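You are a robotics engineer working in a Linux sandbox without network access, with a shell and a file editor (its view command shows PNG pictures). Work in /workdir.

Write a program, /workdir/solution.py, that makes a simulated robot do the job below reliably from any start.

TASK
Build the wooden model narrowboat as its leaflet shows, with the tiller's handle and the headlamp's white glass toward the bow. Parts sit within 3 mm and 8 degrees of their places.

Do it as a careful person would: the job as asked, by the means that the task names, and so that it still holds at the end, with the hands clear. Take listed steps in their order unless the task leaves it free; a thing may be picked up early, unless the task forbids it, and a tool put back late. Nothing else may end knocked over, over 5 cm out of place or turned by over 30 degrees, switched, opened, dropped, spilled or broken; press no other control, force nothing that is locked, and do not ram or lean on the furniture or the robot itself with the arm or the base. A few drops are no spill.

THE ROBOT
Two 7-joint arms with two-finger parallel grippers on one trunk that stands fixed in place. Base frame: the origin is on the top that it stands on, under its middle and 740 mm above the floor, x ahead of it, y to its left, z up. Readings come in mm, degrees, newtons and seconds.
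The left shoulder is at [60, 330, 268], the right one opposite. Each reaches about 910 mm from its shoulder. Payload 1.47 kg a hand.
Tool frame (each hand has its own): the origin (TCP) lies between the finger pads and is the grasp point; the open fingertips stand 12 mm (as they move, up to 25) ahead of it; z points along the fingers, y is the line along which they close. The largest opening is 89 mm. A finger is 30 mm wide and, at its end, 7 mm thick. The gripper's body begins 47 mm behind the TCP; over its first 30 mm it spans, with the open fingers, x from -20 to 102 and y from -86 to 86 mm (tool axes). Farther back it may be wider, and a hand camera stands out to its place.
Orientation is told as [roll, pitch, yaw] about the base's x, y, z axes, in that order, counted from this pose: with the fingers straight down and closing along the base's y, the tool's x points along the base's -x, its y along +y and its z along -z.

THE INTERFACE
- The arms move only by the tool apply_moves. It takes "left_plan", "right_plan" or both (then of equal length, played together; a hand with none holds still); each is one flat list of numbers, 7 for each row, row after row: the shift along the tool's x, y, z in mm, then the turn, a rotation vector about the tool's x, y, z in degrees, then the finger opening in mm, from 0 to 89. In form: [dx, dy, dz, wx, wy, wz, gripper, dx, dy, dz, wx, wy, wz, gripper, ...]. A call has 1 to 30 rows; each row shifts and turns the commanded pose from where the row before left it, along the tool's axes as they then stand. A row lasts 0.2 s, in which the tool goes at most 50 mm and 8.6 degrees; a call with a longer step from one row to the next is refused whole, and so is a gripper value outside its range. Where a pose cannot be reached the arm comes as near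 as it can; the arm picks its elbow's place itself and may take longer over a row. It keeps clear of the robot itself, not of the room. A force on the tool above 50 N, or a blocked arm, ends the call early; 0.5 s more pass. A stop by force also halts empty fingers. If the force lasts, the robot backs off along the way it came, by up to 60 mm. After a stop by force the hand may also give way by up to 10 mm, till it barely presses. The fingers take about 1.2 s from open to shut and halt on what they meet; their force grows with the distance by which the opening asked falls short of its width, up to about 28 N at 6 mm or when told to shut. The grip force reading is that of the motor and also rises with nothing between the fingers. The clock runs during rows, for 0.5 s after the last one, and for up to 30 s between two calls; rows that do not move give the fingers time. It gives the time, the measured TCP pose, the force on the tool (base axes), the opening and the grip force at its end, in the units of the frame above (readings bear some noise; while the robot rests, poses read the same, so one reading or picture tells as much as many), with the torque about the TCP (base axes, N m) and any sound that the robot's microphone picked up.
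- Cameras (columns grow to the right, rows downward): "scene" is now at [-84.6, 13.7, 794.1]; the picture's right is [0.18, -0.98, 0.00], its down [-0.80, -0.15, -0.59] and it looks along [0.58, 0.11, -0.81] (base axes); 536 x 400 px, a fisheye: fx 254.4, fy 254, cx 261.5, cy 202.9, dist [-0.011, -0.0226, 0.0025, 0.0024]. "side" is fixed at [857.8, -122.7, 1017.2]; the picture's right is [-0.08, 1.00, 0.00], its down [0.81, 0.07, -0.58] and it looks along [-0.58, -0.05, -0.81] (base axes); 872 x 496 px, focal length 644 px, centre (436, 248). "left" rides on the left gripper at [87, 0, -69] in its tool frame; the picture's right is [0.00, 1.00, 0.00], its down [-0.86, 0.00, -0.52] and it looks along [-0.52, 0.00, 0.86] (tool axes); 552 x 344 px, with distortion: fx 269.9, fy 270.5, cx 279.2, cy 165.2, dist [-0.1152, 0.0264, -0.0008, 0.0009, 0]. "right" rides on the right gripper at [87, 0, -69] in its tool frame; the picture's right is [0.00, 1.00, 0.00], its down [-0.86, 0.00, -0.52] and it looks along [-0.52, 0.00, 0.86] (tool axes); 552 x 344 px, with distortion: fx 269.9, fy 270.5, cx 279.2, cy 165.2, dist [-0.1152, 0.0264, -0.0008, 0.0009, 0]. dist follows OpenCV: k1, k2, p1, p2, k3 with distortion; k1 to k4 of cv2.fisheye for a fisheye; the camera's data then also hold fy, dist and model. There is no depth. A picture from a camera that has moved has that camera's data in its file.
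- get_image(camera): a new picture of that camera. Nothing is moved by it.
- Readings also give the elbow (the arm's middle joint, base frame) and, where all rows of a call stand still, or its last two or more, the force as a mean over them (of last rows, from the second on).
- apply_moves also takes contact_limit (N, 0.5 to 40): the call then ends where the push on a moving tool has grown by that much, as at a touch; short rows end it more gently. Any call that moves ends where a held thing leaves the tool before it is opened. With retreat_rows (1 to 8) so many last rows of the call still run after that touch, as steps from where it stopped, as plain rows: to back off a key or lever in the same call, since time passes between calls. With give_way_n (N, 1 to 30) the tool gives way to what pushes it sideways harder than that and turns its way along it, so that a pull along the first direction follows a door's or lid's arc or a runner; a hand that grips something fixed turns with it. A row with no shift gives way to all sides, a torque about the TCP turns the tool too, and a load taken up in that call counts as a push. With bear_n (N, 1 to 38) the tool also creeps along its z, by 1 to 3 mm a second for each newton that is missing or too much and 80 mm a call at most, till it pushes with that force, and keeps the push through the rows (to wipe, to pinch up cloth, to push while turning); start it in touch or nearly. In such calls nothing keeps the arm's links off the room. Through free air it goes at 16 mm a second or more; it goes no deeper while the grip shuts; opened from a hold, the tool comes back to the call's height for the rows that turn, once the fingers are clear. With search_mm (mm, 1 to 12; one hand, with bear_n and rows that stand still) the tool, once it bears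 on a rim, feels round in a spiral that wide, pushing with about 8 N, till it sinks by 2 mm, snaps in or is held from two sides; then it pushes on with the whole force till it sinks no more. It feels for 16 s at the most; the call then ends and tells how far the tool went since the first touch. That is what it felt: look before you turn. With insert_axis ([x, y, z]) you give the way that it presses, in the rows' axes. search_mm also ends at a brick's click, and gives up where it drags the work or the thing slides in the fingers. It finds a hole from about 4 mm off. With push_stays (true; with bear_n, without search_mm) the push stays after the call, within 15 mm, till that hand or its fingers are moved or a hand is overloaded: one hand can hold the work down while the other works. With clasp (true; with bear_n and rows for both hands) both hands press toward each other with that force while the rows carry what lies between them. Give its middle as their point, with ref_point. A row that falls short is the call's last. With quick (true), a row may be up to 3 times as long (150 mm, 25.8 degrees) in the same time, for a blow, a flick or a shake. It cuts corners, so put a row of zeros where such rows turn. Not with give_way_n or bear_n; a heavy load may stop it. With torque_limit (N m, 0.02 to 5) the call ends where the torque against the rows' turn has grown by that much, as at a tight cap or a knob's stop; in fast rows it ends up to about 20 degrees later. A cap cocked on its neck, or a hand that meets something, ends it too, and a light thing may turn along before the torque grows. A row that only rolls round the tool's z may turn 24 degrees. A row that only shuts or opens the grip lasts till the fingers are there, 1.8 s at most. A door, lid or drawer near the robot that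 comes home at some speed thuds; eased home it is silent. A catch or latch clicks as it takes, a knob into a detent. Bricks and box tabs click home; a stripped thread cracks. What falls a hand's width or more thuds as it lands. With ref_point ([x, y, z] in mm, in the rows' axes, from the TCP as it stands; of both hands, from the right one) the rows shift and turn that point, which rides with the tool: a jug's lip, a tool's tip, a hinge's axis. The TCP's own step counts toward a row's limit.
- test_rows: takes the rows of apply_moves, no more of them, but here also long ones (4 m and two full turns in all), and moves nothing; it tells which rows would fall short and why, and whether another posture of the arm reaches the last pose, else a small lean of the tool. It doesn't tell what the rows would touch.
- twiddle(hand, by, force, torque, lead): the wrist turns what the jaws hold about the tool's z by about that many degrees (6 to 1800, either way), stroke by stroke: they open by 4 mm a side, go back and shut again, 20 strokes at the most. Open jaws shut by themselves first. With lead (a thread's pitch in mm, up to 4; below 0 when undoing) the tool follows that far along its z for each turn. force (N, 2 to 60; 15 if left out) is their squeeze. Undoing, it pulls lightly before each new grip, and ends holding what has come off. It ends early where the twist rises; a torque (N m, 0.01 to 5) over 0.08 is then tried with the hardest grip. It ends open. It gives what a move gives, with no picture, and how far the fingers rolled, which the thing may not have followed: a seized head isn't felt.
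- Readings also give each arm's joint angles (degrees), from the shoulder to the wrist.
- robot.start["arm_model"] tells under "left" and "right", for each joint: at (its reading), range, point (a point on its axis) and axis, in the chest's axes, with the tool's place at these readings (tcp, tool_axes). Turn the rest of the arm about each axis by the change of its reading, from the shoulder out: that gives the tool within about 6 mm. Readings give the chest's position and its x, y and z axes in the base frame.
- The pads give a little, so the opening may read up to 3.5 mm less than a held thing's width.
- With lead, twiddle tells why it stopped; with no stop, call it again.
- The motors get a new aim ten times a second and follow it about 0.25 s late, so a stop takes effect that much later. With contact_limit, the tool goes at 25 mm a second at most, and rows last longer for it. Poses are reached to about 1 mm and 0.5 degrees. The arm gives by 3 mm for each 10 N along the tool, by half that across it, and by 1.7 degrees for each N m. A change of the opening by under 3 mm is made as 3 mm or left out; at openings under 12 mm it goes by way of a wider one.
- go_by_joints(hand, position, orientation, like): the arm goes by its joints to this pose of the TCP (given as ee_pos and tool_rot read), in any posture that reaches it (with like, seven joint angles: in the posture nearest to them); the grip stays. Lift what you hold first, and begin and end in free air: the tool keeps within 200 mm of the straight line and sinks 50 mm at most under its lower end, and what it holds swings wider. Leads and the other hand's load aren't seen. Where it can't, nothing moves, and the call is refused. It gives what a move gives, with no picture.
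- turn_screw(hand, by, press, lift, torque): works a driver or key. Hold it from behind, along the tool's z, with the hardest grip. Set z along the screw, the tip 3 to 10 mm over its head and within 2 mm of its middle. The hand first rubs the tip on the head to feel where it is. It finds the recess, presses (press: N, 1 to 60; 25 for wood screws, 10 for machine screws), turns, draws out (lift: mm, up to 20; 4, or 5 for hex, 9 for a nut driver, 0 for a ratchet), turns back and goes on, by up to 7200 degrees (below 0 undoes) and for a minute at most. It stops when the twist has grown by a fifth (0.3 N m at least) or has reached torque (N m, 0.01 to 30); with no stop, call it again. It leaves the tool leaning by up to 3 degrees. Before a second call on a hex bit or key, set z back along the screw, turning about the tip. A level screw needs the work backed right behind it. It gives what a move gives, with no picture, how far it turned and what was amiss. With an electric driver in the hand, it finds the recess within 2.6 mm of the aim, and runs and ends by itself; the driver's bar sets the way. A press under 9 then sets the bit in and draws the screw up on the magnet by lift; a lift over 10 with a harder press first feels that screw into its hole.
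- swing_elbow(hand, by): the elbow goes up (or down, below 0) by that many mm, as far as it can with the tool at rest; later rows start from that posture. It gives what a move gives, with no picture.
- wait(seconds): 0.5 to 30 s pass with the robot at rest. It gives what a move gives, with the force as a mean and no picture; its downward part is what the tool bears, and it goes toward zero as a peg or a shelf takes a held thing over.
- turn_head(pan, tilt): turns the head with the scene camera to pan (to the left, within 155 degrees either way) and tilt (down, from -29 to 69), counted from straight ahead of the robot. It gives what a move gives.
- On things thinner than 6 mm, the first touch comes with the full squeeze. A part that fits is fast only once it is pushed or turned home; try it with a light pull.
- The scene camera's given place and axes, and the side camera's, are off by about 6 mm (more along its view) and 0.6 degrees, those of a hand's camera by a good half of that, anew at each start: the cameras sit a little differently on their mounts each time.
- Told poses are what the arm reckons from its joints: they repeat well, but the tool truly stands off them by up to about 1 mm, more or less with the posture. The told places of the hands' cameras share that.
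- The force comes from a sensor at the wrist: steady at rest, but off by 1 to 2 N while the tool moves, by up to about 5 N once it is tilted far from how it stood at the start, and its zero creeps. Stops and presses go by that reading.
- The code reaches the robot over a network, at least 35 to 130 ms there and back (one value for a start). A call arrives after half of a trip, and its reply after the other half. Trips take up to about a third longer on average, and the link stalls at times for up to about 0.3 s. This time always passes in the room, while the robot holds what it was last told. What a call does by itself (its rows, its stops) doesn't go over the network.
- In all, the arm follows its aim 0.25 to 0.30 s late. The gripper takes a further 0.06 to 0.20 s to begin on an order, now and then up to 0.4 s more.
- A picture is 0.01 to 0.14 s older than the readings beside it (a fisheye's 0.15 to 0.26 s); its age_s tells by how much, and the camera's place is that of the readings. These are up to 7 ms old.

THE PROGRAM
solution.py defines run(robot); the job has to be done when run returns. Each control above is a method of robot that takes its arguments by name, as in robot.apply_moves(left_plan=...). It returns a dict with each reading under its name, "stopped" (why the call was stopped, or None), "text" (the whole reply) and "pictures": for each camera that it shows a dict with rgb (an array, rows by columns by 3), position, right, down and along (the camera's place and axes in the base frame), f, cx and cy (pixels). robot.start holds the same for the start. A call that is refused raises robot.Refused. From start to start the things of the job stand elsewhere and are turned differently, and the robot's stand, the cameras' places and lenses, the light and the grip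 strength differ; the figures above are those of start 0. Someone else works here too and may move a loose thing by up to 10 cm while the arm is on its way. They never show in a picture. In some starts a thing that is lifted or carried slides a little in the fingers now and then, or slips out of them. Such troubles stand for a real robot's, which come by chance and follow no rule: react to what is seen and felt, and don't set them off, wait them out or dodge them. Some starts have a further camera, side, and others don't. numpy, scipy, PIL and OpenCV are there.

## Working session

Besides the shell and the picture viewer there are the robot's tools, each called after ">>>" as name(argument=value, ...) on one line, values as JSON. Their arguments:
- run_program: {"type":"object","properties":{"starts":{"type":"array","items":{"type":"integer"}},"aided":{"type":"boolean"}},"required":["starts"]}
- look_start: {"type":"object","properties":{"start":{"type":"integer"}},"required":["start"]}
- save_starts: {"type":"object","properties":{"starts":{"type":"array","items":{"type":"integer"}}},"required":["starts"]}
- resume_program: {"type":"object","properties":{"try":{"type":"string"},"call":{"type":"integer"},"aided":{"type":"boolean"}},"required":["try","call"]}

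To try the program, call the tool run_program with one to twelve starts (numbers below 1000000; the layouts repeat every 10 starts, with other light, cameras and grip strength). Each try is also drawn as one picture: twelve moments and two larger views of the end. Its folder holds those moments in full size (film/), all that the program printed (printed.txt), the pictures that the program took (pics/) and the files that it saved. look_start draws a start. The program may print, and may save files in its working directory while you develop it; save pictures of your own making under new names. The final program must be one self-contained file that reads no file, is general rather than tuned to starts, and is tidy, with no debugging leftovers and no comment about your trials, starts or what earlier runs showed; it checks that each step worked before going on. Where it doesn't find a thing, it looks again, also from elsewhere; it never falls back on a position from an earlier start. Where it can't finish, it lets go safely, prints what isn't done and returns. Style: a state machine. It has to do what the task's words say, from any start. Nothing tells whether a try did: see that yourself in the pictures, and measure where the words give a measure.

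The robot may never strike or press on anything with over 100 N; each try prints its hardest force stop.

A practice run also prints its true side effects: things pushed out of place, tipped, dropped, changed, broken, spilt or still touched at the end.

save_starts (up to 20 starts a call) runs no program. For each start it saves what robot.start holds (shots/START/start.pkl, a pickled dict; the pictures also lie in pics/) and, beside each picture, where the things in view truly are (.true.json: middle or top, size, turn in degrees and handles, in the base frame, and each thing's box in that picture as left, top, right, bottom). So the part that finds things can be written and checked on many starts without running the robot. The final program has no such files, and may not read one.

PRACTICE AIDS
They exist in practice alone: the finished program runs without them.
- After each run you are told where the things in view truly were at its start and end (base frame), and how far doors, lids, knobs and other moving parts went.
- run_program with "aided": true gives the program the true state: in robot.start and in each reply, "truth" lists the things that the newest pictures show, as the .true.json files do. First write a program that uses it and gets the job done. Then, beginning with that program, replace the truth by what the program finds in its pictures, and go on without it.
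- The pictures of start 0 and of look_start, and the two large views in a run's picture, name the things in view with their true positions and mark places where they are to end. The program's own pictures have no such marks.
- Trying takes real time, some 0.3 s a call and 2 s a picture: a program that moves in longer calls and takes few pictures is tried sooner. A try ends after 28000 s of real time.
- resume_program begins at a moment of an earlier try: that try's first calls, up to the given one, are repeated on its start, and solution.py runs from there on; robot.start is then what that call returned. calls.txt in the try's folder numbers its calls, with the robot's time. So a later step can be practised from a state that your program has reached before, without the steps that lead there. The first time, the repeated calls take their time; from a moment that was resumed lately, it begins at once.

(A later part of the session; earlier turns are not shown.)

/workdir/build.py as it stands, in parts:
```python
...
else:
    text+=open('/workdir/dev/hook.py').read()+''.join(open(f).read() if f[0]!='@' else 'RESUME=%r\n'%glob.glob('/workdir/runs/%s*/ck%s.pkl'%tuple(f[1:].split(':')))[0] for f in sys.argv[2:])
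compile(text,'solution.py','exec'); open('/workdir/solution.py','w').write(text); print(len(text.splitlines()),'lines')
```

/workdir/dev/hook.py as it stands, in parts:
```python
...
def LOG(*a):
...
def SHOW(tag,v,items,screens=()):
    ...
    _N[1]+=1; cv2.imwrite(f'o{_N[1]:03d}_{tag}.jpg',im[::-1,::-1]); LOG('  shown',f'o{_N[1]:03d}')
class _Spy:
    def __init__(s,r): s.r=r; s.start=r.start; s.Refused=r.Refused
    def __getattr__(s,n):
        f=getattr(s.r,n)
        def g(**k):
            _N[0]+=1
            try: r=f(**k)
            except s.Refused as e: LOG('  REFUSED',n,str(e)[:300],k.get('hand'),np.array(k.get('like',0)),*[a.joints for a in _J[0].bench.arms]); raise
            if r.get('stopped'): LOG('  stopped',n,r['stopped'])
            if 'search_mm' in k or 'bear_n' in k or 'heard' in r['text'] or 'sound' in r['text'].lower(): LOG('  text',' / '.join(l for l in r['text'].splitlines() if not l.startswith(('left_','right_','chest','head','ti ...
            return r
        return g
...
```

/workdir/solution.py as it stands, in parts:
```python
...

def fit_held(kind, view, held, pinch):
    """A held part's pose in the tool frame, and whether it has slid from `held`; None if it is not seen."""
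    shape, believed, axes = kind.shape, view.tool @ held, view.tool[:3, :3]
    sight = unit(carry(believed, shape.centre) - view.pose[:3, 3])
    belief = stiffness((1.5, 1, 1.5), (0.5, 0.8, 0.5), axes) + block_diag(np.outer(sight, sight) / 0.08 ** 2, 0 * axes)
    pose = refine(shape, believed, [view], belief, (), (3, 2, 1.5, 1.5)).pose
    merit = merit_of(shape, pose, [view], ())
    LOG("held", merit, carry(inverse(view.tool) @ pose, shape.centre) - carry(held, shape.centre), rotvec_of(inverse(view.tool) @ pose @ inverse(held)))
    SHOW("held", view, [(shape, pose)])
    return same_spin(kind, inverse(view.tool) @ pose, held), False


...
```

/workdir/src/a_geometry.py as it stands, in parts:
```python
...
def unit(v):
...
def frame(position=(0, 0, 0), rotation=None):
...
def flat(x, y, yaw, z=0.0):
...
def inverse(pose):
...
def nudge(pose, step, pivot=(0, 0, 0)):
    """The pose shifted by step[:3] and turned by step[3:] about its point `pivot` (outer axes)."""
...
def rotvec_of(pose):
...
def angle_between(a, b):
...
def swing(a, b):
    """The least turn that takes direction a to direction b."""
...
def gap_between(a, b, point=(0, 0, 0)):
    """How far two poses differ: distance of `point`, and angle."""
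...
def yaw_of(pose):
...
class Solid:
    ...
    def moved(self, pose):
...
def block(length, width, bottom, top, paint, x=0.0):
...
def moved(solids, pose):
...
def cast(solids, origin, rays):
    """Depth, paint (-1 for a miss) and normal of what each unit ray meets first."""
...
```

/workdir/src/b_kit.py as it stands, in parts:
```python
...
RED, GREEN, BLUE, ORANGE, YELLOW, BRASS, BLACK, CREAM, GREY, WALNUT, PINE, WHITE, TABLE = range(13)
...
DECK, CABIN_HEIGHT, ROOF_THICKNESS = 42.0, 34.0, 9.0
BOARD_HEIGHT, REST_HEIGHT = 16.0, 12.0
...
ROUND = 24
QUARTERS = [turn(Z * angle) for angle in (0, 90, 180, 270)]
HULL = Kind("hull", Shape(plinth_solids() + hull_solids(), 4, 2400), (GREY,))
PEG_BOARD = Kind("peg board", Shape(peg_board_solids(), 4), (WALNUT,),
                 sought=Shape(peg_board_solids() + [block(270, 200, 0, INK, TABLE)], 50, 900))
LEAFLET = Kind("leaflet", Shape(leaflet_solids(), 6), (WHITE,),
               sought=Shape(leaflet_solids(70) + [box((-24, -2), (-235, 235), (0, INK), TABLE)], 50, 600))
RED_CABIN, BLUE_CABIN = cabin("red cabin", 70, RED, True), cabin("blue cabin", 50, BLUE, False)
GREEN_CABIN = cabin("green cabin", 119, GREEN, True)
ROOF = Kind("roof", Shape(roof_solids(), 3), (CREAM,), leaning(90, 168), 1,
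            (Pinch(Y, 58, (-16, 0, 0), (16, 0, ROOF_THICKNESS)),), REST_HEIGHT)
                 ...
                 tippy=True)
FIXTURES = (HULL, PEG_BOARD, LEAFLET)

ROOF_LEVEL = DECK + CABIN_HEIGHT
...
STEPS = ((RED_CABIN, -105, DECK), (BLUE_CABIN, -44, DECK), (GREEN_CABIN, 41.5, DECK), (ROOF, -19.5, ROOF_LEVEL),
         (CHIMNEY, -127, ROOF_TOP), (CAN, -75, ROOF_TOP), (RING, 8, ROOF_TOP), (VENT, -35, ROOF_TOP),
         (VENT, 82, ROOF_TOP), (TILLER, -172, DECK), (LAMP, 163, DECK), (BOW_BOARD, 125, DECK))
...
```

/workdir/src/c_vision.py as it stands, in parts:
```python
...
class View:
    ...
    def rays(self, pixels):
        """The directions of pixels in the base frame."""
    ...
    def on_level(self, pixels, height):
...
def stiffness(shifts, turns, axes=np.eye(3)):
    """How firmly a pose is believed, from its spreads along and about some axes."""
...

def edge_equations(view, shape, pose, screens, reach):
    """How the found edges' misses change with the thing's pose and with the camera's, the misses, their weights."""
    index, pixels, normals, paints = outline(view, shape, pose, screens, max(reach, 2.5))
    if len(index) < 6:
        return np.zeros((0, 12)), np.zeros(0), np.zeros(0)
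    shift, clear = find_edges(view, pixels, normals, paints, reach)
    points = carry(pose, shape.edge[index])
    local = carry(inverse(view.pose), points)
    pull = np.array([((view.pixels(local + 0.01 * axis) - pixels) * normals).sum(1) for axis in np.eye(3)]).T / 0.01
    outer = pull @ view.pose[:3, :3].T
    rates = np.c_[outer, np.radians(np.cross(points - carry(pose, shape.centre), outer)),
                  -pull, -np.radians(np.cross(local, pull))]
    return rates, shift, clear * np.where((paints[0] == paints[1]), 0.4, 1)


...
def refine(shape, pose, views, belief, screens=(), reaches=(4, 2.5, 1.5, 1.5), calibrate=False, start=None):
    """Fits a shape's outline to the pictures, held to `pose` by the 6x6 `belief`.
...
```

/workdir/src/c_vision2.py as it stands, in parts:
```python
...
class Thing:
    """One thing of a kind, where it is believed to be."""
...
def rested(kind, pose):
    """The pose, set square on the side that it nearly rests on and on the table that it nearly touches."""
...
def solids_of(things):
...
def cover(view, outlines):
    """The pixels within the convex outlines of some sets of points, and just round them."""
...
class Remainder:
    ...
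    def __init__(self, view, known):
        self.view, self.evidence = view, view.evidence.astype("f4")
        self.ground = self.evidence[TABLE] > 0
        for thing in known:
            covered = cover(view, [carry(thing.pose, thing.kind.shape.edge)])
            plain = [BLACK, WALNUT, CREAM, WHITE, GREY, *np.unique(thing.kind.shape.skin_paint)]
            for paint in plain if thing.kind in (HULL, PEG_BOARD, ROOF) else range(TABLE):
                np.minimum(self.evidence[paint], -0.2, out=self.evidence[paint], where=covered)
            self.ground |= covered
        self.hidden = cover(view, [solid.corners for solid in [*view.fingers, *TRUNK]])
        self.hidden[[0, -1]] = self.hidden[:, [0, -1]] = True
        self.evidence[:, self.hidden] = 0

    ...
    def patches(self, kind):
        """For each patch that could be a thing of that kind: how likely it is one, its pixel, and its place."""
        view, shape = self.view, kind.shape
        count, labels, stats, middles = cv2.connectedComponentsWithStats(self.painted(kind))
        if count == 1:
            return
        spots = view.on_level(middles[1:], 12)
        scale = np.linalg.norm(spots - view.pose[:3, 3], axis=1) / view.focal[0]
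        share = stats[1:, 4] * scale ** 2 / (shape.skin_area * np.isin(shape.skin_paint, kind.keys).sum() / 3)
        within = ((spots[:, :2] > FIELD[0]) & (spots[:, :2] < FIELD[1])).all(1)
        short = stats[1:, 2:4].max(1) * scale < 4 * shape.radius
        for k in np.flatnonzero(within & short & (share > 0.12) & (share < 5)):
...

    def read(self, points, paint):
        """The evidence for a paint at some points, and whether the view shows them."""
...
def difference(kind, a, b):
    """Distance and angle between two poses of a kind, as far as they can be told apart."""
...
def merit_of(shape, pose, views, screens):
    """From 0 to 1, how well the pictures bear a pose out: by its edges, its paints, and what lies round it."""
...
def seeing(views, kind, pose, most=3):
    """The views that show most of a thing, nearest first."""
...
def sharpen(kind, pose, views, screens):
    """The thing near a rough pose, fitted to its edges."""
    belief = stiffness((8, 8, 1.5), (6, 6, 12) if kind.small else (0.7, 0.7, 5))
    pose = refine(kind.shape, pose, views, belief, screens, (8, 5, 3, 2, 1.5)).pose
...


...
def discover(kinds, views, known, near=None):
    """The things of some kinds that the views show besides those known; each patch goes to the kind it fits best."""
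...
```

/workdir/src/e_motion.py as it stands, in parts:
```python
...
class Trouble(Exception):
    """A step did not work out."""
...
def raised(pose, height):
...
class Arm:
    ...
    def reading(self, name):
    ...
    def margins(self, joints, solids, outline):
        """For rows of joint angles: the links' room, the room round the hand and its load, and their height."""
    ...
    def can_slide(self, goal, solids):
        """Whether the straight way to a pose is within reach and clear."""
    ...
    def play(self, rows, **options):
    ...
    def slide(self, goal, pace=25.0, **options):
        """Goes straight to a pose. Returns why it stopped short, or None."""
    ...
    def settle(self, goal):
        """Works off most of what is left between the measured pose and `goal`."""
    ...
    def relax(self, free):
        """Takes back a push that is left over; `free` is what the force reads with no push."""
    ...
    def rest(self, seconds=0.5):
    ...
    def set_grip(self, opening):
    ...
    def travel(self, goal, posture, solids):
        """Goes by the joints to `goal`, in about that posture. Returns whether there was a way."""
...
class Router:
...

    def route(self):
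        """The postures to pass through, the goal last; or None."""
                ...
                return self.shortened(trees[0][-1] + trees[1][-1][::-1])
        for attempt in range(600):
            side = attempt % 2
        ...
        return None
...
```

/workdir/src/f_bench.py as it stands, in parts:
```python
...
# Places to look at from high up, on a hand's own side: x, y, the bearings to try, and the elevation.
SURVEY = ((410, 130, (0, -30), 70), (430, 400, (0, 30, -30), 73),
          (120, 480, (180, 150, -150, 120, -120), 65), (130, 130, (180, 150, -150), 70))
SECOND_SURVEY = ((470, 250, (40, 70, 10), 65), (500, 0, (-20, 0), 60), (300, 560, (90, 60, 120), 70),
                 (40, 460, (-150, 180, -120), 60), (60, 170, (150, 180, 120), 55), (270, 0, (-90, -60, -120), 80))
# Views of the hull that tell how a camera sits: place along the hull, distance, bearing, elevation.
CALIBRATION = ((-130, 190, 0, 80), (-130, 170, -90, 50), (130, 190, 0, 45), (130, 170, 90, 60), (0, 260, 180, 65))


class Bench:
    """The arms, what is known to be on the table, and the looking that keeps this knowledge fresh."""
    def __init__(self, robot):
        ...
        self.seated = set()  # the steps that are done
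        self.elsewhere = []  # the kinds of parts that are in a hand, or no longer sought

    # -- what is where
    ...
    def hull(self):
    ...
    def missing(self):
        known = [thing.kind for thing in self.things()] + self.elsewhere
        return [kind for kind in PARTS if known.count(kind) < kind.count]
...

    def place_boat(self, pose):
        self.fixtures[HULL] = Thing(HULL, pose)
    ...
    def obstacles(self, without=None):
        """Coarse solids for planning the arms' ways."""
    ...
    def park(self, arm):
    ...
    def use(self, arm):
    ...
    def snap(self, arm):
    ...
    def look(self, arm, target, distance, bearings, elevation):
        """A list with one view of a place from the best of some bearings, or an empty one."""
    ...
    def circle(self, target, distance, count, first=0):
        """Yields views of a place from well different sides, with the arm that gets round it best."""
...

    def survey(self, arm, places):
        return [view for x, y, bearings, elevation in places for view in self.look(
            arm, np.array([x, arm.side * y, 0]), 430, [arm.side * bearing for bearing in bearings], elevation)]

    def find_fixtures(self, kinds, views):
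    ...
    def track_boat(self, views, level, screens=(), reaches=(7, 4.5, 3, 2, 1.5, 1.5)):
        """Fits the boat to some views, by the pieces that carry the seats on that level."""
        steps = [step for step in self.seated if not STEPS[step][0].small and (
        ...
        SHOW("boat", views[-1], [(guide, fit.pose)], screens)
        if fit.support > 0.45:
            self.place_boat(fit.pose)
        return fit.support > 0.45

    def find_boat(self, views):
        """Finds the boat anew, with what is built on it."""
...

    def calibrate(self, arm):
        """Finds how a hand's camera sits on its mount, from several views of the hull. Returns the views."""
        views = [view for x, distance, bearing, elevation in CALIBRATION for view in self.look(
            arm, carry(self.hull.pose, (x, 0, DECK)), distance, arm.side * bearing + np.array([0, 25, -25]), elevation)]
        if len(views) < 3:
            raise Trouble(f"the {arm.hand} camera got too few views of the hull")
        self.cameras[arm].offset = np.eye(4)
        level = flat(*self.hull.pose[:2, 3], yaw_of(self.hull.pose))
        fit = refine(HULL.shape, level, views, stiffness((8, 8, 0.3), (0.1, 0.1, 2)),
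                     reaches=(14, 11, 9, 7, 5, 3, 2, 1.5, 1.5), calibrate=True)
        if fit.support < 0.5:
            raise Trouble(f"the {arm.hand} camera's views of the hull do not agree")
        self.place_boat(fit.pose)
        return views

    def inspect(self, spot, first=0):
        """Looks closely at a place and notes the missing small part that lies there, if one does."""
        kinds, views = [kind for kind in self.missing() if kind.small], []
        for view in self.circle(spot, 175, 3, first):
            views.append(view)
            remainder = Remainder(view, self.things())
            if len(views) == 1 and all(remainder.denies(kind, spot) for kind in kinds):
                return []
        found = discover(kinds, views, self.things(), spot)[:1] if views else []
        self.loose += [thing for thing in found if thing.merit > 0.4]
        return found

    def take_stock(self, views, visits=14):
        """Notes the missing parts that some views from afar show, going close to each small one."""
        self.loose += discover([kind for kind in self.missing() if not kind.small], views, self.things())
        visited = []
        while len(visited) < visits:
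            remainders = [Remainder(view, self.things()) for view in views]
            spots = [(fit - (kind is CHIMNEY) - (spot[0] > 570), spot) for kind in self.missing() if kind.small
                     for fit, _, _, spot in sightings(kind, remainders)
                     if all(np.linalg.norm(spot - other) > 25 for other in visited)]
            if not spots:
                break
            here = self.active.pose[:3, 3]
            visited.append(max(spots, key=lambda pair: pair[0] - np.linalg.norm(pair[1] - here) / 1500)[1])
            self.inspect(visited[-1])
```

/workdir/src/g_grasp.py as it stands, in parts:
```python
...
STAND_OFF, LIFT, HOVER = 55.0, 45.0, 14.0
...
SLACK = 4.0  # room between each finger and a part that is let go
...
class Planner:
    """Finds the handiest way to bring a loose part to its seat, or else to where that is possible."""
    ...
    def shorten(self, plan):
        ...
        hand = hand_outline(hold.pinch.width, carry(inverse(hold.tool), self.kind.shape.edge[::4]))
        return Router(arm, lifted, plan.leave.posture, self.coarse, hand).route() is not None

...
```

```bash
cd /workdir && cp -r src /tmp/src_bak_ctx7 && cat > src/h_job.py <<'E'


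# ---------------------------------------------------------------- the job

ATTEMPTS = 10  # times that a part is gone for
INSERTIONS = 3  # tries for each time that it is taken
SEARCHES = 6  # surveys for a part that is needed and missing
MISHAPS = 50  # setbacks in all
REVIEWS = 3


class State(enum.Enum):
    (START, SURVEY, TAKE_STOCK, CHOOSE, SEARCH, PLAN, APPROACH, GRASP, CARRY, ALIGN, INSERT, SET_DOWN, RELEASE, CHECK,
     RECOVER, REVIEW, FINISH, DONE) = range(18)


def same_spin(kind, pose, like):
    """The pose, with a round part's turn about its own axis taken from another pose."""
    if kind.folds != ROUND:
        return pose
    return frame(pose[:3, 3], (swing(like[:3, 2], pose[:3, 2]) @ like)[:3, :3])


def squared(held, pinch):
    """A part's pose in the tool frame once the pads have shut on it."""
    middle, axis = np.add(pinch.least, pinch.most) / 2, held[:3, :3] @ pinch.axis
    return nudge(held, np.r_[-Y * carry(held, middle), rotvec_of(swing(axis, Y * np.sign(axis[1])))], middle)


def depth_belief(view, point, spread):
    """The belief that a point keeps its distance from a camera, which one picture tells poorly."""
    sight = unit(point - view.pose[:3, 3])
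    return block_diag(np.outer(sight, sight) / spread ** 2, np.zeros((3, 3)))


def fit_held(kind, view, held):
    """A held part's pose in the tool frame, and whether it has slid from `held`."""
    shape, believed, axes = kind.shape, view.tool @ held, view.tool[:3, :3]
    belief = stiffness((1.5, 1, 1.5), (0.5, 0.8, 0.5), axes) + depth_belief(view, carry(believed, shape.centre), 0.08)
    pose = refine(shape, believed, [view], belief, (), (3, 2, 1.5, 1.5)).pose
    merit = merit_of(shape, pose, [view], ())
    LOG("held", merit, carry(inverse(view.tool) @ pose, shape.centre) - carry(held, shape.centre), rotvec_of(inverse(view.tool) @ pose @ inverse(held)))
    SHOW("held", view, [(shape, pose)])
    return same_spin(kind, inverse(view.tool) @ pose, held), False


class Job:
    """The state machine. Each state is a method that returns the next state."""

    def __init__(self, robot):
        self.robot, self.bench = robot, Bench(robot)
        self.step = self.thing = self.course = None
        self.taken = self.held = None  # the held part's pose in the tool frame: since it last slid, and as last seen
        self.leads = []  # places at which to look for what is lost
        self.boat_lost = False
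        self.views, self.barred = [], []
        self.attempts = collections.Counter()
        self.surveys = self.searches = self.insertions = self.returns = self.mishaps = self.reviews = 0

    @property
    def kind(self):
        return STEPS[self.step][0]

    @property
    def arm(self):
        return self.bench.active

    def run(self, state=State.START):
        while state is not State.DONE:
            state = self.advance(state)

    def advance(self, state):
        try:
            return getattr(self, state.name.lower())()
        except (Trouble, self.robot.Refused) as trouble:
            print(f"Setback in {state.name}: {trouble}")
            LOG("TROUBLE", trouble)
            self.mishaps += 1
            if self.mishaps > MISHAPS:
                return State.FINISH
            return State.SURVEY if state in (State.START, State.SURVEY) else State.RECOVER

    def move(self, goal, pace=25.0, **options):
        stopped = self.arm.slide(goal, pace, **options)
        if stopped:
            raise Trouble(f"a move of the {self.arm.hand} hand ended early: {stopped}")

    # -- finding

    def start(self):
        for arm in self.bench.arms:
            x, y, z = arm.pose[:3, 3]
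            arm.slide(frame((min(x, 360), y, max(z, 330)), arm.pose[:3, :3]))
        return State.SURVEY

    def survey(self):
        """The arms look the table over in turn, till each has measured its camera against the hull."""
        bench, arm = self.bench, self.bench.arms[self.surveys % 2]
        if len(bench.calibrated) == 2:
            return State.TAKE_STOCK
        if self.surveys >= 8:
            return State.FINISH
        self.surveys += 1
        self.views = self.views[-8:] + bench.survey(arm, (self.surveys - 1) // 2)
        bench.find_fixtures([HULL], self.views)
        if HULL in bench.fixtures and arm not in bench.calibrated:
            bench.calibrate(arm)
            LOG("calibrated", arm.hand, bench.cameras[arm].offset, bench.hull.pose)
        return State.SURVEY

    def take_stock(self):
        self.bench.take_stock(self.views)
        LOG("stock", len(self.bench.things()), "missing", self.bench.missing())
        return State.CHOOSE

    def open_steps(self):
        """The steps that are left and whose seat is there."""
        seated = self.bench.seated
        return [step for step, (_, _, level) in enumerate(STEPS)
                if step not in seated and self.attempts[step] < ATTEMPTS
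                and all(earlier in seated for earlier in range(step) if STEPS[earlier][2] < level)]

    def choose(self):
        if not self.open_steps():
            return State.REVIEW
        self.step = self.open_steps()[0]
        things = [thing for thing in self.bench.loose if thing.kind is self.kind]
        if self.boat_lost or self.bench.missing():
            if self.leads or self.searches < (SEARCHES if self.boat_lost or not things else 2):
                return State.SEARCH
        if self.boat_lost:
            return State.FINISH
        if not things:
            self.attempts[self.step] = ATTEMPTS
            return State.CHOOSE
        self.thing = self.thing if self.thing in things else things[0]
        if self.accept():
            return State.CHOOSE
        self.attempts[self.step] += 1
        return State.PLAN

    def search(self):
        """Looks for what is lost: first where it was last known, then all over."""
        bench = self.bench
        if self.leads:
            views = list(bench.circle(self.leads.pop() * [1, 1, 0], 300, 2))
        else:
            self.searches += 1
            views = [view for arm in (self.arm, self.arm.mate) for view in bench.survey(arm, self.searches)]
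            if self.searches == 3:
                bench.loose = []
        self.boat_lost = self.boat_lost and not bench.find_boat(views)
        bench.take_stock(views)
        LOG("stock", [thing for thing in bench.loose if thing.kind is self.kind], "missing", bench.missing())
        return State.CHOOSE

    def drop_record(self):
        self.bench.loose = [thing for thing in self.bench.loose if thing is not self.thing]

    def forget(self):
        """Takes the part as lost, near where it was last known."""
        self.drop_record()
        self.leads, self.searches = self.leads[:self.boat_lost] + [self.thing.centre], 0

    def note(self, pose):
        """Takes the part as lying loose in that pose."""
        self.drop_record()
        self.thing = Thing(self.kind, pose)
        self.bench.loose.append(self.thing)

    def accept(self):
        """Takes the step as done if its part is in its seat."""
        if not self.bench.in_seat(self.step, self.thing.pose):
            return False
        self.drop_record()
        self.bench.seated.add(self.step)
        self.bench.place_boat(self.bench.hull.pose)
        self.thing, self.barred = None, []
        return True

    # -- taking

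    def plan(self):
        self.course = Planner(self.bench, self.thing, self.bench.seat(self.step), self.barred).plan()
        if self.course is None:
            self.barred = []
            raise Trouble(f"there is no way to take the {self.kind.name}")
        LOG("plan", self.thing, self.course.arm.hand, self.course.cost, "seat" if self.course.inserted else "detour", self.course.hold.pinch.width, angle_between(self.course.tool(self.course.take)[:3, 2], -Z), angle_between(self.course.tool(self.course.leave)[:3, 2], -Z))
        return State.APPROACH

    def approach(self):
        take, arm = self.course.take, self.course.arm
        self.bench.use(arm)
        arm.set_grip(take.opening)
        if arm.travel(frame(take.way * STAND_OFF) @ self.course.tool(take), take.posture, self.bench.obstacles()):
            return State.GRASP
        self.barred.append((arm, self.course.tool(take)))
        return State.CHOOSE

    def sight(self, pose):
        """Takes a picture and returns the loose part's pose near the given one, or None if it is not there."""
        kind, screens, first = self.kind, solids_of(self.bench.things(self.thing)), not self.views
        self.views.append(self.bench.snap(self.arm))
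        belief = stiffness((4, 4, 0.6), (1.5, 1.5, 6) if kind.small else (0.4, 0.4, 3))
        reaches = (12, 7, 4.5, 3, 2, 1.5, 1.5)[kind.small if first else 3:]
        fit = refine(kind.shape, self.course.take.pose, self.views, belief, screens, reaches, start=pose)
        merit = merit_of(kind.shape, fit.pose, self.views[-1:], screens)
        LOG("sight", merit, fit.support, fit.points, carry(fit.pose, kind.shape.centre), difference(kind, fit.pose, pose))
        SHOW("sight", self.views[-1], [(kind.shape, fit.pose)], screens)
        return same_spin(kind, fit.pose, pose) if merit > (0.3 if first else 0.18) else None

    def grasp(self):
        arm, take, hold, kind = self.arm, self.course.take, self.course.hold, self.kind
        self.views = []
        pose = self.sight(take.pose)
        if pose is None:
            self.forget()
            return State.CHOOSE
        apart, askew = difference(kind, pose, take.pose)
        if apart > 6 or askew > 12:
            self.note(pose)
            return State.CHOOSE
        tool = frame(carry(pose, hold.tool[:3, 3]), (rested(kind, pose) @ hold.tool)[:3, :3])
        self.move(frame(take.way * 35) @ tool, 5, contact_limit=8)
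        if arm.slide(tool, 5, contact_limit=5):
            LOG("touched", gap_between(arm.pose, tool))
            if gap_between(arm.pose, tool)[0] > 3.5:
                self.barred.append((arm, tool))
                raise Trouble(f"the fingers met something at the {kind.name}")
            arm.slide(frame(take.way) @ arm.pose)
        last = self.sight(pose)
        if last is None or difference(kind, last, pose)[0] > 3.5:
            self.barred.append((arm, tool))
            raise Trouble(f"the {kind.name} is not seen between the fingers")
        arm.set_grip(0)
        LOG("shut", arm.opening, hold.pinch.width, arm.reading("contact_force"))
        if not (arm.opening > 4 if hold.pinch.rough else -3.5 < arm.opening - hold.pinch.width < 2.5):
            self.barred.append((arm, tool))
            raise Trouble(f"the fingers did not shut squarely on the {kind.name}")
        held = inverse(self.views[-1].tool) @ last
        self.taken = self.held = held if hold.pinch.rough else squared(held, hold.pinch)
        self.drop_record()
        self.insertions = self.returns = 0
        arm.load = carry(self.held, kind.shape.edge[::4])
        self.move(raised(arm.aim, LIFT), 10)
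        return State.CARRY

    # -- placing

    @property
    def destination(self):
        """Where the held part goes; after a setback, that is where it came from."""
        return self.course.take if self.returns else self.course.leave

    def carry(self):
        tool = self.course.tool(self.destination)
        if not self.arm.travel(raised(tool, LIFT), self.destination.posture, self.bench.obstacles()):
            self.barred.append((self.arm, tool))
            raise Trouble(f"there is no way to carry the {self.kind.name}")
        return State.ALIGN if self.course.inserted and not self.returns else State.SET_DOWN

    def watch(self):
        """Takes a picture and fits how the part sits in the fingers."""
        view = self.bench.snap(self.arm)
        if self.arm.opening < 4:
            raise Trouble(f"the {self.kind.name} is no longer in the fingers")
        self.held, slid = fit_held(self.kind, view, self.taken)
        self.taken = self.held if slid else self.taken
        view.fingers += moved(self.kind.shape.solids, view.tool @ self.held)
        self.views.append(view)

    def track_boat(self):
        if not self.bench.track_boat(self.views, STEPS[self.step][2]):
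            self.boat_lost, self.leads, self.searches = True, [self.bench.hull.centre], 0
            raise Trouble("the boat is not where it was")

    def home(self, height=0.0):
        """The tool's pose with the held part so high over its seat."""
        part = self.arm.pose @ self.held
        seat = min(self.bench.seat(self.step) @ QUARTERS, key=lambda seat: gap_between(seat, part)[1])
        return raised(same_spin(self.kind, seat, part) @ inverse(self.held), height)

    def offset(self):
        """Where the held part is from its seat, in the seat's axes."""
        return (inverse(self.bench.seat(self.step)) @ self.arm.pose @ self.held)[:3, 3]

    def align(self):
        self.views, above = [], self.arm.aim
        for side in () if self.kind.small else (-1, 1):
            asides = (raised(above, 5) @ frame(Y * side * distance) for distance in (65, 45))
            aside = next((pose for pose in asides if self.arm.can_slide(pose, self.bench.obstacles())), None)
            if aside is not None:
                self.move(aside)
                self.watch()
        if not self.views:
            self.watch()
        self.track_boat()
        self.move(self.home(LIFT))
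        self.move(self.home(HOVER), 5, contact_limit=8)
        self.watch()
        self.track_boat()
        return State.INSERT

    def insert(self):
        arm = self.arm
        self.insertions += 1
        self.move(self.home(11), 3)
        arm.settle(self.home(11))
        free = arm.force
        LOG("after settle", self.offset(), gap_between(self.home(), arm.pose)[1])
        arm.slide(self.home(-4), 1.5, contact_limit=6)
        LOG("descended", self.offset(), arm.force - free)
        if self.offset()[2] > 6.5:
            down = (arm.pose[:3, :3].T @ -Z).tolist()
            arm.play([[0, 0, 0, 0, 0, 0, arm.grip]] * 3, bear_n=10, search_mm=4, insert_axis=down)
            LOG("searched", self.offset(), arm.force - free)
            arm.relax(free)
        if 0.3 < self.offset()[2] <= 6.5:
            arm.slide(raised(arm.aim, -self.offset()[2] - 6), 1.5, contact_limit=14)
            LOG("pushed", self.offset(), arm.force - free)
        if self.offset()[2] < 1.8:
            arm.relax(free)
            return State.RELEASE
        self.move(raised(arm.pose, LIFT - self.offset()[2]), 8)
        if self.insertions >= INSERTIONS:
            raise Trouble(f"the {self.kind.name} does not go in")
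        return State.ALIGN

    def set_down(self):
        self.views = []
        self.watch()
        centre, target, part = self.kind.shape.centre, self.destination.pose, self.arm.pose @ self.held
        part = nudge(part, np.r_[0, 0, 0, rotvec_of(swing(part[:3, :3] @ target[2, :3], Z))], centre)
        tool = frame(carry(target, centre) - carry(part, centre)) @ part @ inverse(self.held)
        if not self.arm.slide(raised(tool, HOVER), 5, contact_limit=6):
            self.arm.slide(raised(tool, -5), 2, contact_limit=3.5)
        return State.RELEASE

    def let_go(self):
        self.arm.set_grip(self.arm.opening + 2 * SLACK)
        self.note(self.arm.pose @ self.held)
        self.held, self.arm.load = None, ()

    def release(self):
        self.let_go()
        self.move(frame(self.destination.way * STAND_OFF) @ self.arm.aim, 8)
        return State.CHECK

    def check(self):
        """Looks at the part that was let go; one that should be in its seat and is not, from more sides."""
        bench, due = self.bench, self.bench.in_seat(self.step, self.thing.pose, 3)
        pose = bench.examine(self.thing, [bench.snap(self.arm)], STEPS[self.step][2] if due else None)
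        if due and (pose is None or not bench.in_seat(self.step, pose)):
            pose = bench.examine(self.thing, list(bench.circle(self.thing.centre, 200, 3)), STEPS[self.step][2])
            if pose is None:
                self.forget()
        if pose is not None:
            self.note(pose)
            LOG("check", carry(inverse(bench.seat(self.step)), pose[:3, 3]), difference(self.kind, pose, bench.seat(self.step)))
        return State.CHOOSE

    # -- setbacks and the end

    def recover(self):
        """Gets the hand free and empty after a setback: a held part goes back to where it was taken."""
        arm = self.arm
        if self.held is not None:
            arm.rest(1.5)
            if arm.opening > 4 and self.returns < 2:
                self.returns += 1
                self.arm.slide(raised(arm.pose, max(0, self.clear_height() - arm.pose[2, 3])), 8)
                return State.CARRY
        self.free_hand()
        if self.thing:
            self.forget()
        return State.CHOOSE

    def clear_height(self):
        """How high the tool is when lifted over the nearer end of the plan."""
        tools = [self.course.tool(stop) for stop in (self.course.take, self.course.leave)]
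        return min(tools, key=lambda tool: gap_between(tool, self.arm.pose)[0])[2, 3] + LIFT

    def free_hand(self):
        """Lowers what the hand holds onto whatever is under it, opens, and draws back from anything near."""
        arm = self.arm
        if self.held is not None:
            if arm.opening > 4:
                arm.slide(raised(arm.pose, -carry(arm.pose, arm.load)[:, 2].min() - 3), 5, contact_limit=4)
            self.let_go()
        elif arm.grip == 0:
            arm.set_grip(max(self.course.take.opening, arm.opening + 2 * SLACK))
        if (arm.margins(arm.joints, self.bench.obstacles(), arm.outline)[0, 1:] < (15, 50)).any():
            arm.slide(frame(unit(Z - 2 * arm.pose[:3, 2]) * STAND_OFF) @ arm.pose, 10)

    def review(self):
        """A last look along the boat: a fitting that is no longer in its seat is sought and put back."""
        bench = self.bench
        self.reviews += 1
        if self.reviews > REVIEWS or not bench.seated:
            return State.FINISH
        for step, thing in bench.astray():
            print(f"The {thing.kind.name} is not in its seat.")
            bench.seated.remove(step)
            self.leads, self.searches = [thing.centre], 0
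        bench.place_boat(bench.hull.pose)
        return State.CHOOSE if self.open_steps() else State.FINISH

    def finish(self):
        for tidy in self.free_hand, lambda: self.bench.park(self.arm):
            with contextlib.suppress(Trouble, self.robot.Refused):
                tidy()
        undone = [kind.name for step, (kind, _, _) in enumerate(STEPS) if step not in self.bench.seated]
        print("Not done: " + ", ".join(undone) if undone else "The narrowboat is built.")
        return State.DONE


def run(robot):
    Job(robot).run()
E
python - <<'E'
import re
def sub(path, a, b, n=1):
    t=open(path).read(); assert t.count(a)>=1,(path,a); open(path,'w').write(t.replace(a,b) if n==0 else t.replace(a,b,n))
f='/workdir/src/f_bench.py'
sub(f,'''SURVEY = ((410, 130, (0, -30), 70), (430, 400, (0, 30, -30), 73),
          (120, 480, (180, 150, -150, 120, -120), 65), (130, 130, (180, 150, -150), 70))
SECOND_SURVEY = ((470, 250, (40, 70, 10), 65), (500, 0, (-20, 0), 60), (300, 560, (90, 60, 120), 70),
                 (40, 460, (-150, 180, -120), 60), (60, 170, (150, 180, 120), 55), (270, 0, (-90, -60, -120), 80))
''','''SURVEYS = (((410, 130, (0, -30), 70), (430, 400, (0, 30, -30), 73),
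            (120, 480, (180, 150, -150, 120, -120), 65), (130, 130, (180, 150, -150), 70)),
           ((470, 250, (40, 70, 10), 65), (500, 0, (-20, 0), 60), (300, 560, (90, 60, 120), 70),
            (40, 460, (-150, 180, -120), 60), (60, 170, (150, 180, 120), 55), (270, 0, (-90, -60, -120), 80)))
''')
sub(f,'''CALIBRATION = ((-130, 190, 0, 80), (-130, 170, -90, 50), (130, 190, 0, 45), (130, 170, 90, 60), (0, 260, 180, 65))
''','''CALIBRATION = ((-130, 190, 0, 80), (-130, 170, -90, 50), (130, 190, 0, 45), (130, 170, 90, 60), (0, 260, 180, 65),
               (130, 210, 50, 75), (-130, 210, -50, 68), (0, 240, 90, 72), (0, 240, -90, 72))
''')
sub(f,'''        self.elsewhere = []  # the kinds of parts that are in a hand, or no longer sought
''','''        self.calibrated = set()
''')
sub(f,"[thing.kind for thing in self.things()] + self.elsewhere","[thing.kind for thing in self.things()]")
sub(f,'''    def place_boat(self, pose):''','''    def in_seat(self, step, pose, leniency=1.0):
        apart, askew = difference(STEPS[step][0], pose, self.seat(step))
        return apart < 2.8 * leniency and askew < 8 * leniency

    def place_boat(self, pose):''')
sub(f,'''    def survey(self, arm, places):
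        return [view for x, y, bearings, elevation in places for view in self.look(
            arm, np.array([x, arm.side * y, 0]), 430, [arm.side * bearing for bearing in bearings], elevation)]
''','''    def survey(self, arm, number):
        """Views of an arm's side of the table; each number of survey looks from other places."""
        views = []
        for x, y, bearings, elevation in SURVEYS[number % 2]:
            x, y, veer = np.array([x, y, 0]) + arm.random.uniform(-50, 50, 3) * (number > 1)
            views += self.look(arm, np.array([x, arm.side * y, 0]), 430, arm.side * np.add(bearings, veer), elevation)
        return views
''')
t=open(f).read()
a=t.index('    def calibrate(self, arm):'); b=t.index('    def inspect(')
t=t[:a]+'''    def calibrate(self, arm):
        """Finds how a hand's camera sits on its mount, from several views of the hull."""
        views = []
        for x, distance, bearing, elevation in CALIBRATION:
            if len(views) < 5:
                bearings = arm.side * bearing + np.array([0, 25, -25])
                views += self.look(arm, carry(self.hull.pose, (x, 0, DECK)), distance, bearings, elevation)
        if len(views) < 3:
            raise Trouble(f"the {arm.hand} camera got too few views of the hull")
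        level = flat(*self.hull.pose[:2, 3], yaw_of(self.hull.pose))
        fit = refine(HULL.shape, level, views, stiffness((8, 8, 0.3), (0.1, 0.1, 2)),
                     reaches=(14, 11, 9, 7, 5, 3, 2, 1.5, 1.5), calibrate=True)
        LOG("calibration", len(views), fit.support)
        if fit.support < 0.5:
            self.cameras[arm].offset = np.eye(4)
            del self.fixtures[HULL]
            raise Trouble(f"the {arm.hand} camera's views of the hull do not agree")
        self.place_boat(fit.pose)
        self.calibrated.add(arm)

    def examine(self, thing, views, level=None):
        """The pose of a thing near where it is believed, or None. With a level, the boat is fitted there as well."""
        shape, screens = thing.kind.shape, solids_of(self.things(thing))
        if not views:
            return None
        if level is not None:
            self.track_boat(views, level, thing.solids)
        belief = stiffness(1.5, 3) + depth_belief(views[0], thing.centre, 0.3) * (len(views) == 1)
        pose = refine(shape, thing.pose, views, belief, screens, (6, 4, 2.5, 1.5, 1.5)).pose
        merit = merit_of(shape, pose, views, screens)
        LOG("examine", thing.kind, len(views), merit, difference(thing.kind, pose, thing.pose))
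        SHOW("examine", views[-1], [(shape, pose)], screens)
        return pose if merit > 0.3 else None

    def astray(self):
        """Looks along the boat. Returns the steps whose fitting is not seen in its seat, each with that fitting."""
        doubtful = [step for step in sorted(self.seated) if STEPS[step][0].small]
        for x, distance, first in ((-105, 230, 0), (90, 230, 0), (-105, 190, 15), (90, 190, 15)):
            near = [step for step in doubtful if (STEPS[step][1] < 0) == (x < 0)]
            views = list(self.circle(carry(self.hull.pose, (x, 0, ROOF_LEVEL)), distance, 3, first)) if near else []
            if views and self.track_boat(views, DECK):
                for step, thing in zip(sorted(self.seated), self.built):
                    pose = self.examine(thing, seeing(views, thing.kind, thing.pose)) if step in near else None
                    if pose is not None and self.in_seat(step, pose, 1.25):
                        doubtful.remove(step)
        return [(step, thing) for step, thing in zip(sorted(self.seated), self.built) if step in doubtful]

'''+t[b:]
t=t.replace('''        self.loose += discover([kind for kind in self.missing() if not kind.small], views, self.things())
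''','''        self.find_fixtures(FIXTURES, views)
        for thing in discover([kind for kind in self.missing() if not kind.small], views, self.things()):
            self.loose.append(thing)
            if thing.kind is ROOF and not self.holders:
                self.holders = moved([block(170, 62, 0, REST_HEIGHT, PINE)], flat(*thing.centre[:2], yaw_of(thing.pose)))
''')
t=t.replace('''        if fit.support > 0.45:
            self.place_boat(fit.pose)
        return fit.support > 0.45
''','''        if fit.support > 0.45:
            self.place_boat(fit.pose)
        return fit.support > 0.45 or fit.points < 25
''').replace('"""Fits the boat to some views, by the pieces that carry the seats on that level."""','"""Fits the boat to some views, by what carries the seats on that level. False if they show it gone."""')
open(f,'w').write(t)

# depth_belief lives with the fitting
h='/workdir/src/h_job.py'; t=open(h).read(); a=t.index('def depth_belief'); b=t.index('def fit_held'); blk=t[a:b]; open(h,'w').write(t[:a]+t[b:])
sub('/workdir/src/c_vision.py','def edge_equations(',blk+'def edge_equations(')

v='/workdir/src/c_vision2.py'
sub(v,"belief = stiffness((8, 8, 1.5), (6, 6, 12) if kind.small else (0.7, 0.7, 5))","belief = stiffness((8, 8, 1.5), (6, 6, 12)) if kind.small else stiffness((8, 8, 0.25), (0.4, 0.4, 5))")
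sub(v,'''        for thing in known:
            covered = cover(view, [carry(thing.pose, thing.kind.shape.edge)])
''','''        self.solids = solids_of(thing for thing in known if thing.kind is not LEAFLET)
        roofed = cover(view, [carry(thing.pose, ROOF.shape.edge) for thing in known
                              if thing.kind is ROOF and thing.centre[2] > ROOF_LEVEL])
        for thing in known:
            covered = cover(view, [carry(thing.pose, thing.kind.shape.edge)])
            if thing.kind in CABINS:
                covered &= ~roofed
''')
sub(v,'''        spots = view.on_level(middles[1:], 12)
''','''        eye, rays = view.pose[:3, 3], view.rays(middles[1:])
        behind = eye[2] + np.minimum(cast(self.solids, eye, rays)[0], 1e4) * np.minimum(rays[:, 2], -0.1)
        spots = view.on_level(middles[1:], np.maximum(behind, 0)[:, None] + 12)
''')
sub(v,"scale = np.linalg.norm(spots - view.pose[:3, 3], axis=1) / view.focal[0]","scale = np.linalg.norm(spots - eye, axis=1) / view.focal[0]")
sub('/workdir/src/b_kit.py','FIXTURES = (HULL, PEG_BOARD, LEAFLET)','FIXTURES, CABINS = (HULL, PEG_BOARD, LEAFLET), (RED_CABIN, BLUE_CABIN, GREEN_CABIN)')
e='/workdir/src/e_motion.py'
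sub(e,"    def route(self):","    def route(self, attempts=1500):")
sub(e,"for attempt in range(600):","for attempt in range(attempts):")
sub('/workdir/src/g_grasp.py',"self.coarse, hand).route() is not None","self.coarse, hand).route(200) is not None")
k='/workdir/dev/hook.py'
sub(k,"            if r.get('stopped')","""            if n=='get_image' and r.get('truth') and _J[0] and _J[0].step is not None: _truth(r['truth'],_J[0])
            if r.get('stopped')""")
sub(k,"class _Spy:","""def _truth(T,j):
    for t in T:
        if j.kind.name in t['name'] and j.held is not None:
            P=j.arm.pose@j.held; d=np.array(t['centre'])-carry(P,j.kind.shape.centre)
            if np.linalg.norm(d)<60: LOG('  true-held',d,'tool',d@j.arm.pose[:3,:3],'tilt',t['tilt'],angle_between(P[:3,2],Z),'yaw',t['yaw'],yaw_of(P))
class _Spy:""")
E
python build.py dev dev/s1.py; sed -n 1,12p dev/q3.py | head -30
```

```text
2410 lines
exec(open('/workdir/dev/env3.py').read())
run=sys.argv[1]; J=ck(run); B=J.bench
for c in B.cameras.values(): c.table=None
N=picnames(run)[:int(sys.argv[2])]; V=[]; ims=[]
for n in N:
    v=load(n,J); V.append(v)
    print(os.path.basename(n),v.pose[:3,3].round(),v.camera.table)
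    im=np.clip(v.colours,0,255).astype('u1')[::-1,::-1,::-1]; im=cv2.resize(im,None,fx=.55,fy=.55,interpolation=cv2.INTER_AREA); cv2.putText(im,os.path.basename(n),(3,14),0,.5,(0,0,255),2); ims.append(im)
ims+=[0*ims[0]]*(-len(ims)%5); cv2.imwrite('v/a.png',np.vstack([np.hstack(ims[k:k+5]) for k in range(0,len(ims),5)]))
far=[v for v in V if v.pose[2,3]>330]
B.fixtures={HULL:B.hull}; B.loose=[]; B.find_fixtures(FIXTURES,far)
for k,t in B.fixtures.items(): print(k.name,t.centre,yaw_of(t.pose),t.merit)
```

>>> run_program(starts=[41,42], aided=true)

```text
start 41: the program ran to its end; ended at 1690 s after 945 calls; force stops 0; side effects: none; picture: runs/019_start41/film.png
truly, at the start (base frame, mm): model hull middle [205.0, 80.0, 26.0], turned -90.0 degrees; red cabin middle [408.0, 454.0, 21.0], turned -66.0 degrees; blue cabin middle [282.0, 543.0, 17.0], turned -70.0 degrees; green cabin middle [229.0, 377.0, 21.0], turned -15.0 degrees; cabin roof middle [322.0, 109.0, 21.0], turned 87.0 degrees; model chimney middle [97.0, -151.0, 7.0], turned 116.0 degrees; model water can middle [322.0, -56.0, 10.0], turned -78.0 degrees; mushroom vent middle [372.0, -215.0, 12.0], turned -169.0 degrees; mushroom vent middle [58.0, -229.0, 12.0], turned -53.0 degrees; model life ring middle [330.0, -410.0, 5.0], turned 158.0 degrees; model tiller middle [367.0, -281.0, 6.0], turned 168.0 degrees; bow board middle [207.0, -379.0, 32.0], turned -92.0 degrees; model headlamp middle [110.0, -41.0, 18.0], turned 164.0 degrees; black relay middle [570.0, -220.0, 26.0], turned 0.0 degrees; grey relay middle [570.0, -310.0, 26.0], turned 0.0 degrees; model boat leaflet middle [489.0, 127.0, 133.0], turned -92.0 degrees
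truly, at the end (base frame, mm): model hull middle [202.0, 83.0, 26.0], turned -90.0 degrees; red cabin middle [201.0, 188.0, 63.0], turned -90.0 degrees; blue cabin middle [201.0, 127.0, 59.0], turned -90.0 degrees; green cabin middle [202.0, 41.0, 63.0], turned -90.0 degrees; cabin roof middle [201.0, 103.0, 85.0], turned -90.0 degrees; model chimney middle [201.0, 210.0, 98.0], turned 69.0 degrees; model water can middle [201.0, 159.0, 93.0], turned 68.0 degrees; mushroom vent middle [202.0, 119.0, 88.0], turned -115.0 degrees; mushroom vent middle [58.0, -229.0, 12.0], turned -53.0 degrees; model life ring middle [202.0, 75.0, 89.0], turned -10.0 degrees; model tiller middle [367.0, -281.0, 6.0], turned 168.0 degrees; bow board middle [203.0, -42.0, 58.0], turned 90.0 degrees; model headlamp middle [110.0, -41.0, 18.0], turned 164.0 degrees
Setback in GRASP: the fingers met something at the water can
Not done: vent, tiller, headlamp

start 42: the program ran to its end; ended at 2509 s after 1352 calls; force stops 0; side effects: none; picture: runs/019_start42/film.png
truly, at the start (base frame, mm): model hull middle [264.0, -89.0, 26.0], turned -91.0 degrees; red cabin middle [445.0, 209.0, 21.0], turned -177.0 degrees; blue cabin middle [117.0, -11.0, 17.0], turned -24.0 degrees; green cabin middle [212.0, 222.0, 21.0], turned -92.0 degrees; cabin roof middle [376.0, -31.0, 21.0], turned -86.0 degrees; model chimney middle [104.0, -197.0, 7.0], turned -145.0 degrees; model water can middle [345.0, -296.0, 10.0], turned -167.0 degrees; mushroom vent middle [159.0, -467.0, 12.0], turned -51.0 degrees; mushroom vent middle [174.0, -398.0, 12.0], turned 112.0 degrees; model life ring middle [420.0, -318.0, 5.0], turned -89.0 degrees; model tiller middle [265.0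, -587.0, 6.0], turned 173.0 degrees; bow board middle [255.0, -503.0, 32.0], turned -90.0 degrees; model headlamp middle [123.0, -568.0, 18.0], turned 8.0 degrees; model boat leaflet middle [543.0, -50.0, 133.0], turned -91.0 degrees; roof rest middle [376.0, -31.0, 6.0], turned -86.0 degrees; peg board middle [290.0, -425.0, 8.0], turned -90.0 degrees
truly, at the end (base frame, mm): model hull middle [264.0, -89.0, 26.0], turned -91.0 degrees; red cabin middle [265.0, 16.0, 63.0], turned 90.0 degrees; blue cabin middle [265.0, -45.0, 59.0], turned -91.0 degrees; green cabin middle [264.0, -131.0, 63.0], turned -91.0 degrees; cabin roof middle [376.0, -31.0, 21.0], turned -85.0 degrees; model chimney middle [104.0, -197.0, 7.0], turned -145.0 degrees; model water can middle [364.0, -195.0, 10.0], turned -40.0 degrees; mushroom vent middle [159.0, -467.0, 12.0], turned -51.0 degrees; mushroom vent middle [174.0, -398.0, 12.0], turned 112.0 degrees; model life ring middle [420.0, -318.0, 5.0], turned -89.0 degrees; model tiller middle [265.0, -587.0, 6.0], turned 173.0 degrees; bow board middle [263.0, -214.0, 58.0], turned -91.0 degrees; model headlamp middle [123.0, -568.0, 18.0], turned 8.0 degrees
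Setback in ALIGN: a move of the right hand ended early: stopped in row 7 (right hand): the force on the tool changed by as much as was asked; the commanded pose now lies on the row's line, as far along as the tool got
Setback in GRASP: the green cabin is not seen between the fingers
Setback in ALIGN: a move of the right hand ended early: stopped in row 7 (right hand): the force on the tool changed by as much as was asked; the commanded pose now lies on the row's line, as far along as the tool got
Setback in GRASP: the green cabin is not seen between the fingers
Setback in ALIGN: a move of the right hand ended early: stopped in row 7 (right hand): the force on the tool changed by as much as was asked; the commanded pose now lies on the row's line, as far along as the tool got
Setback in GRASP: the green cabin is not seen between the fingers
Setback in INSERT: the roof does not go in
Setback in PLAN: there is no way to take the roof
Not done: roof, chimney, water can, life ring, vent, vent, tiller, headlamp
```

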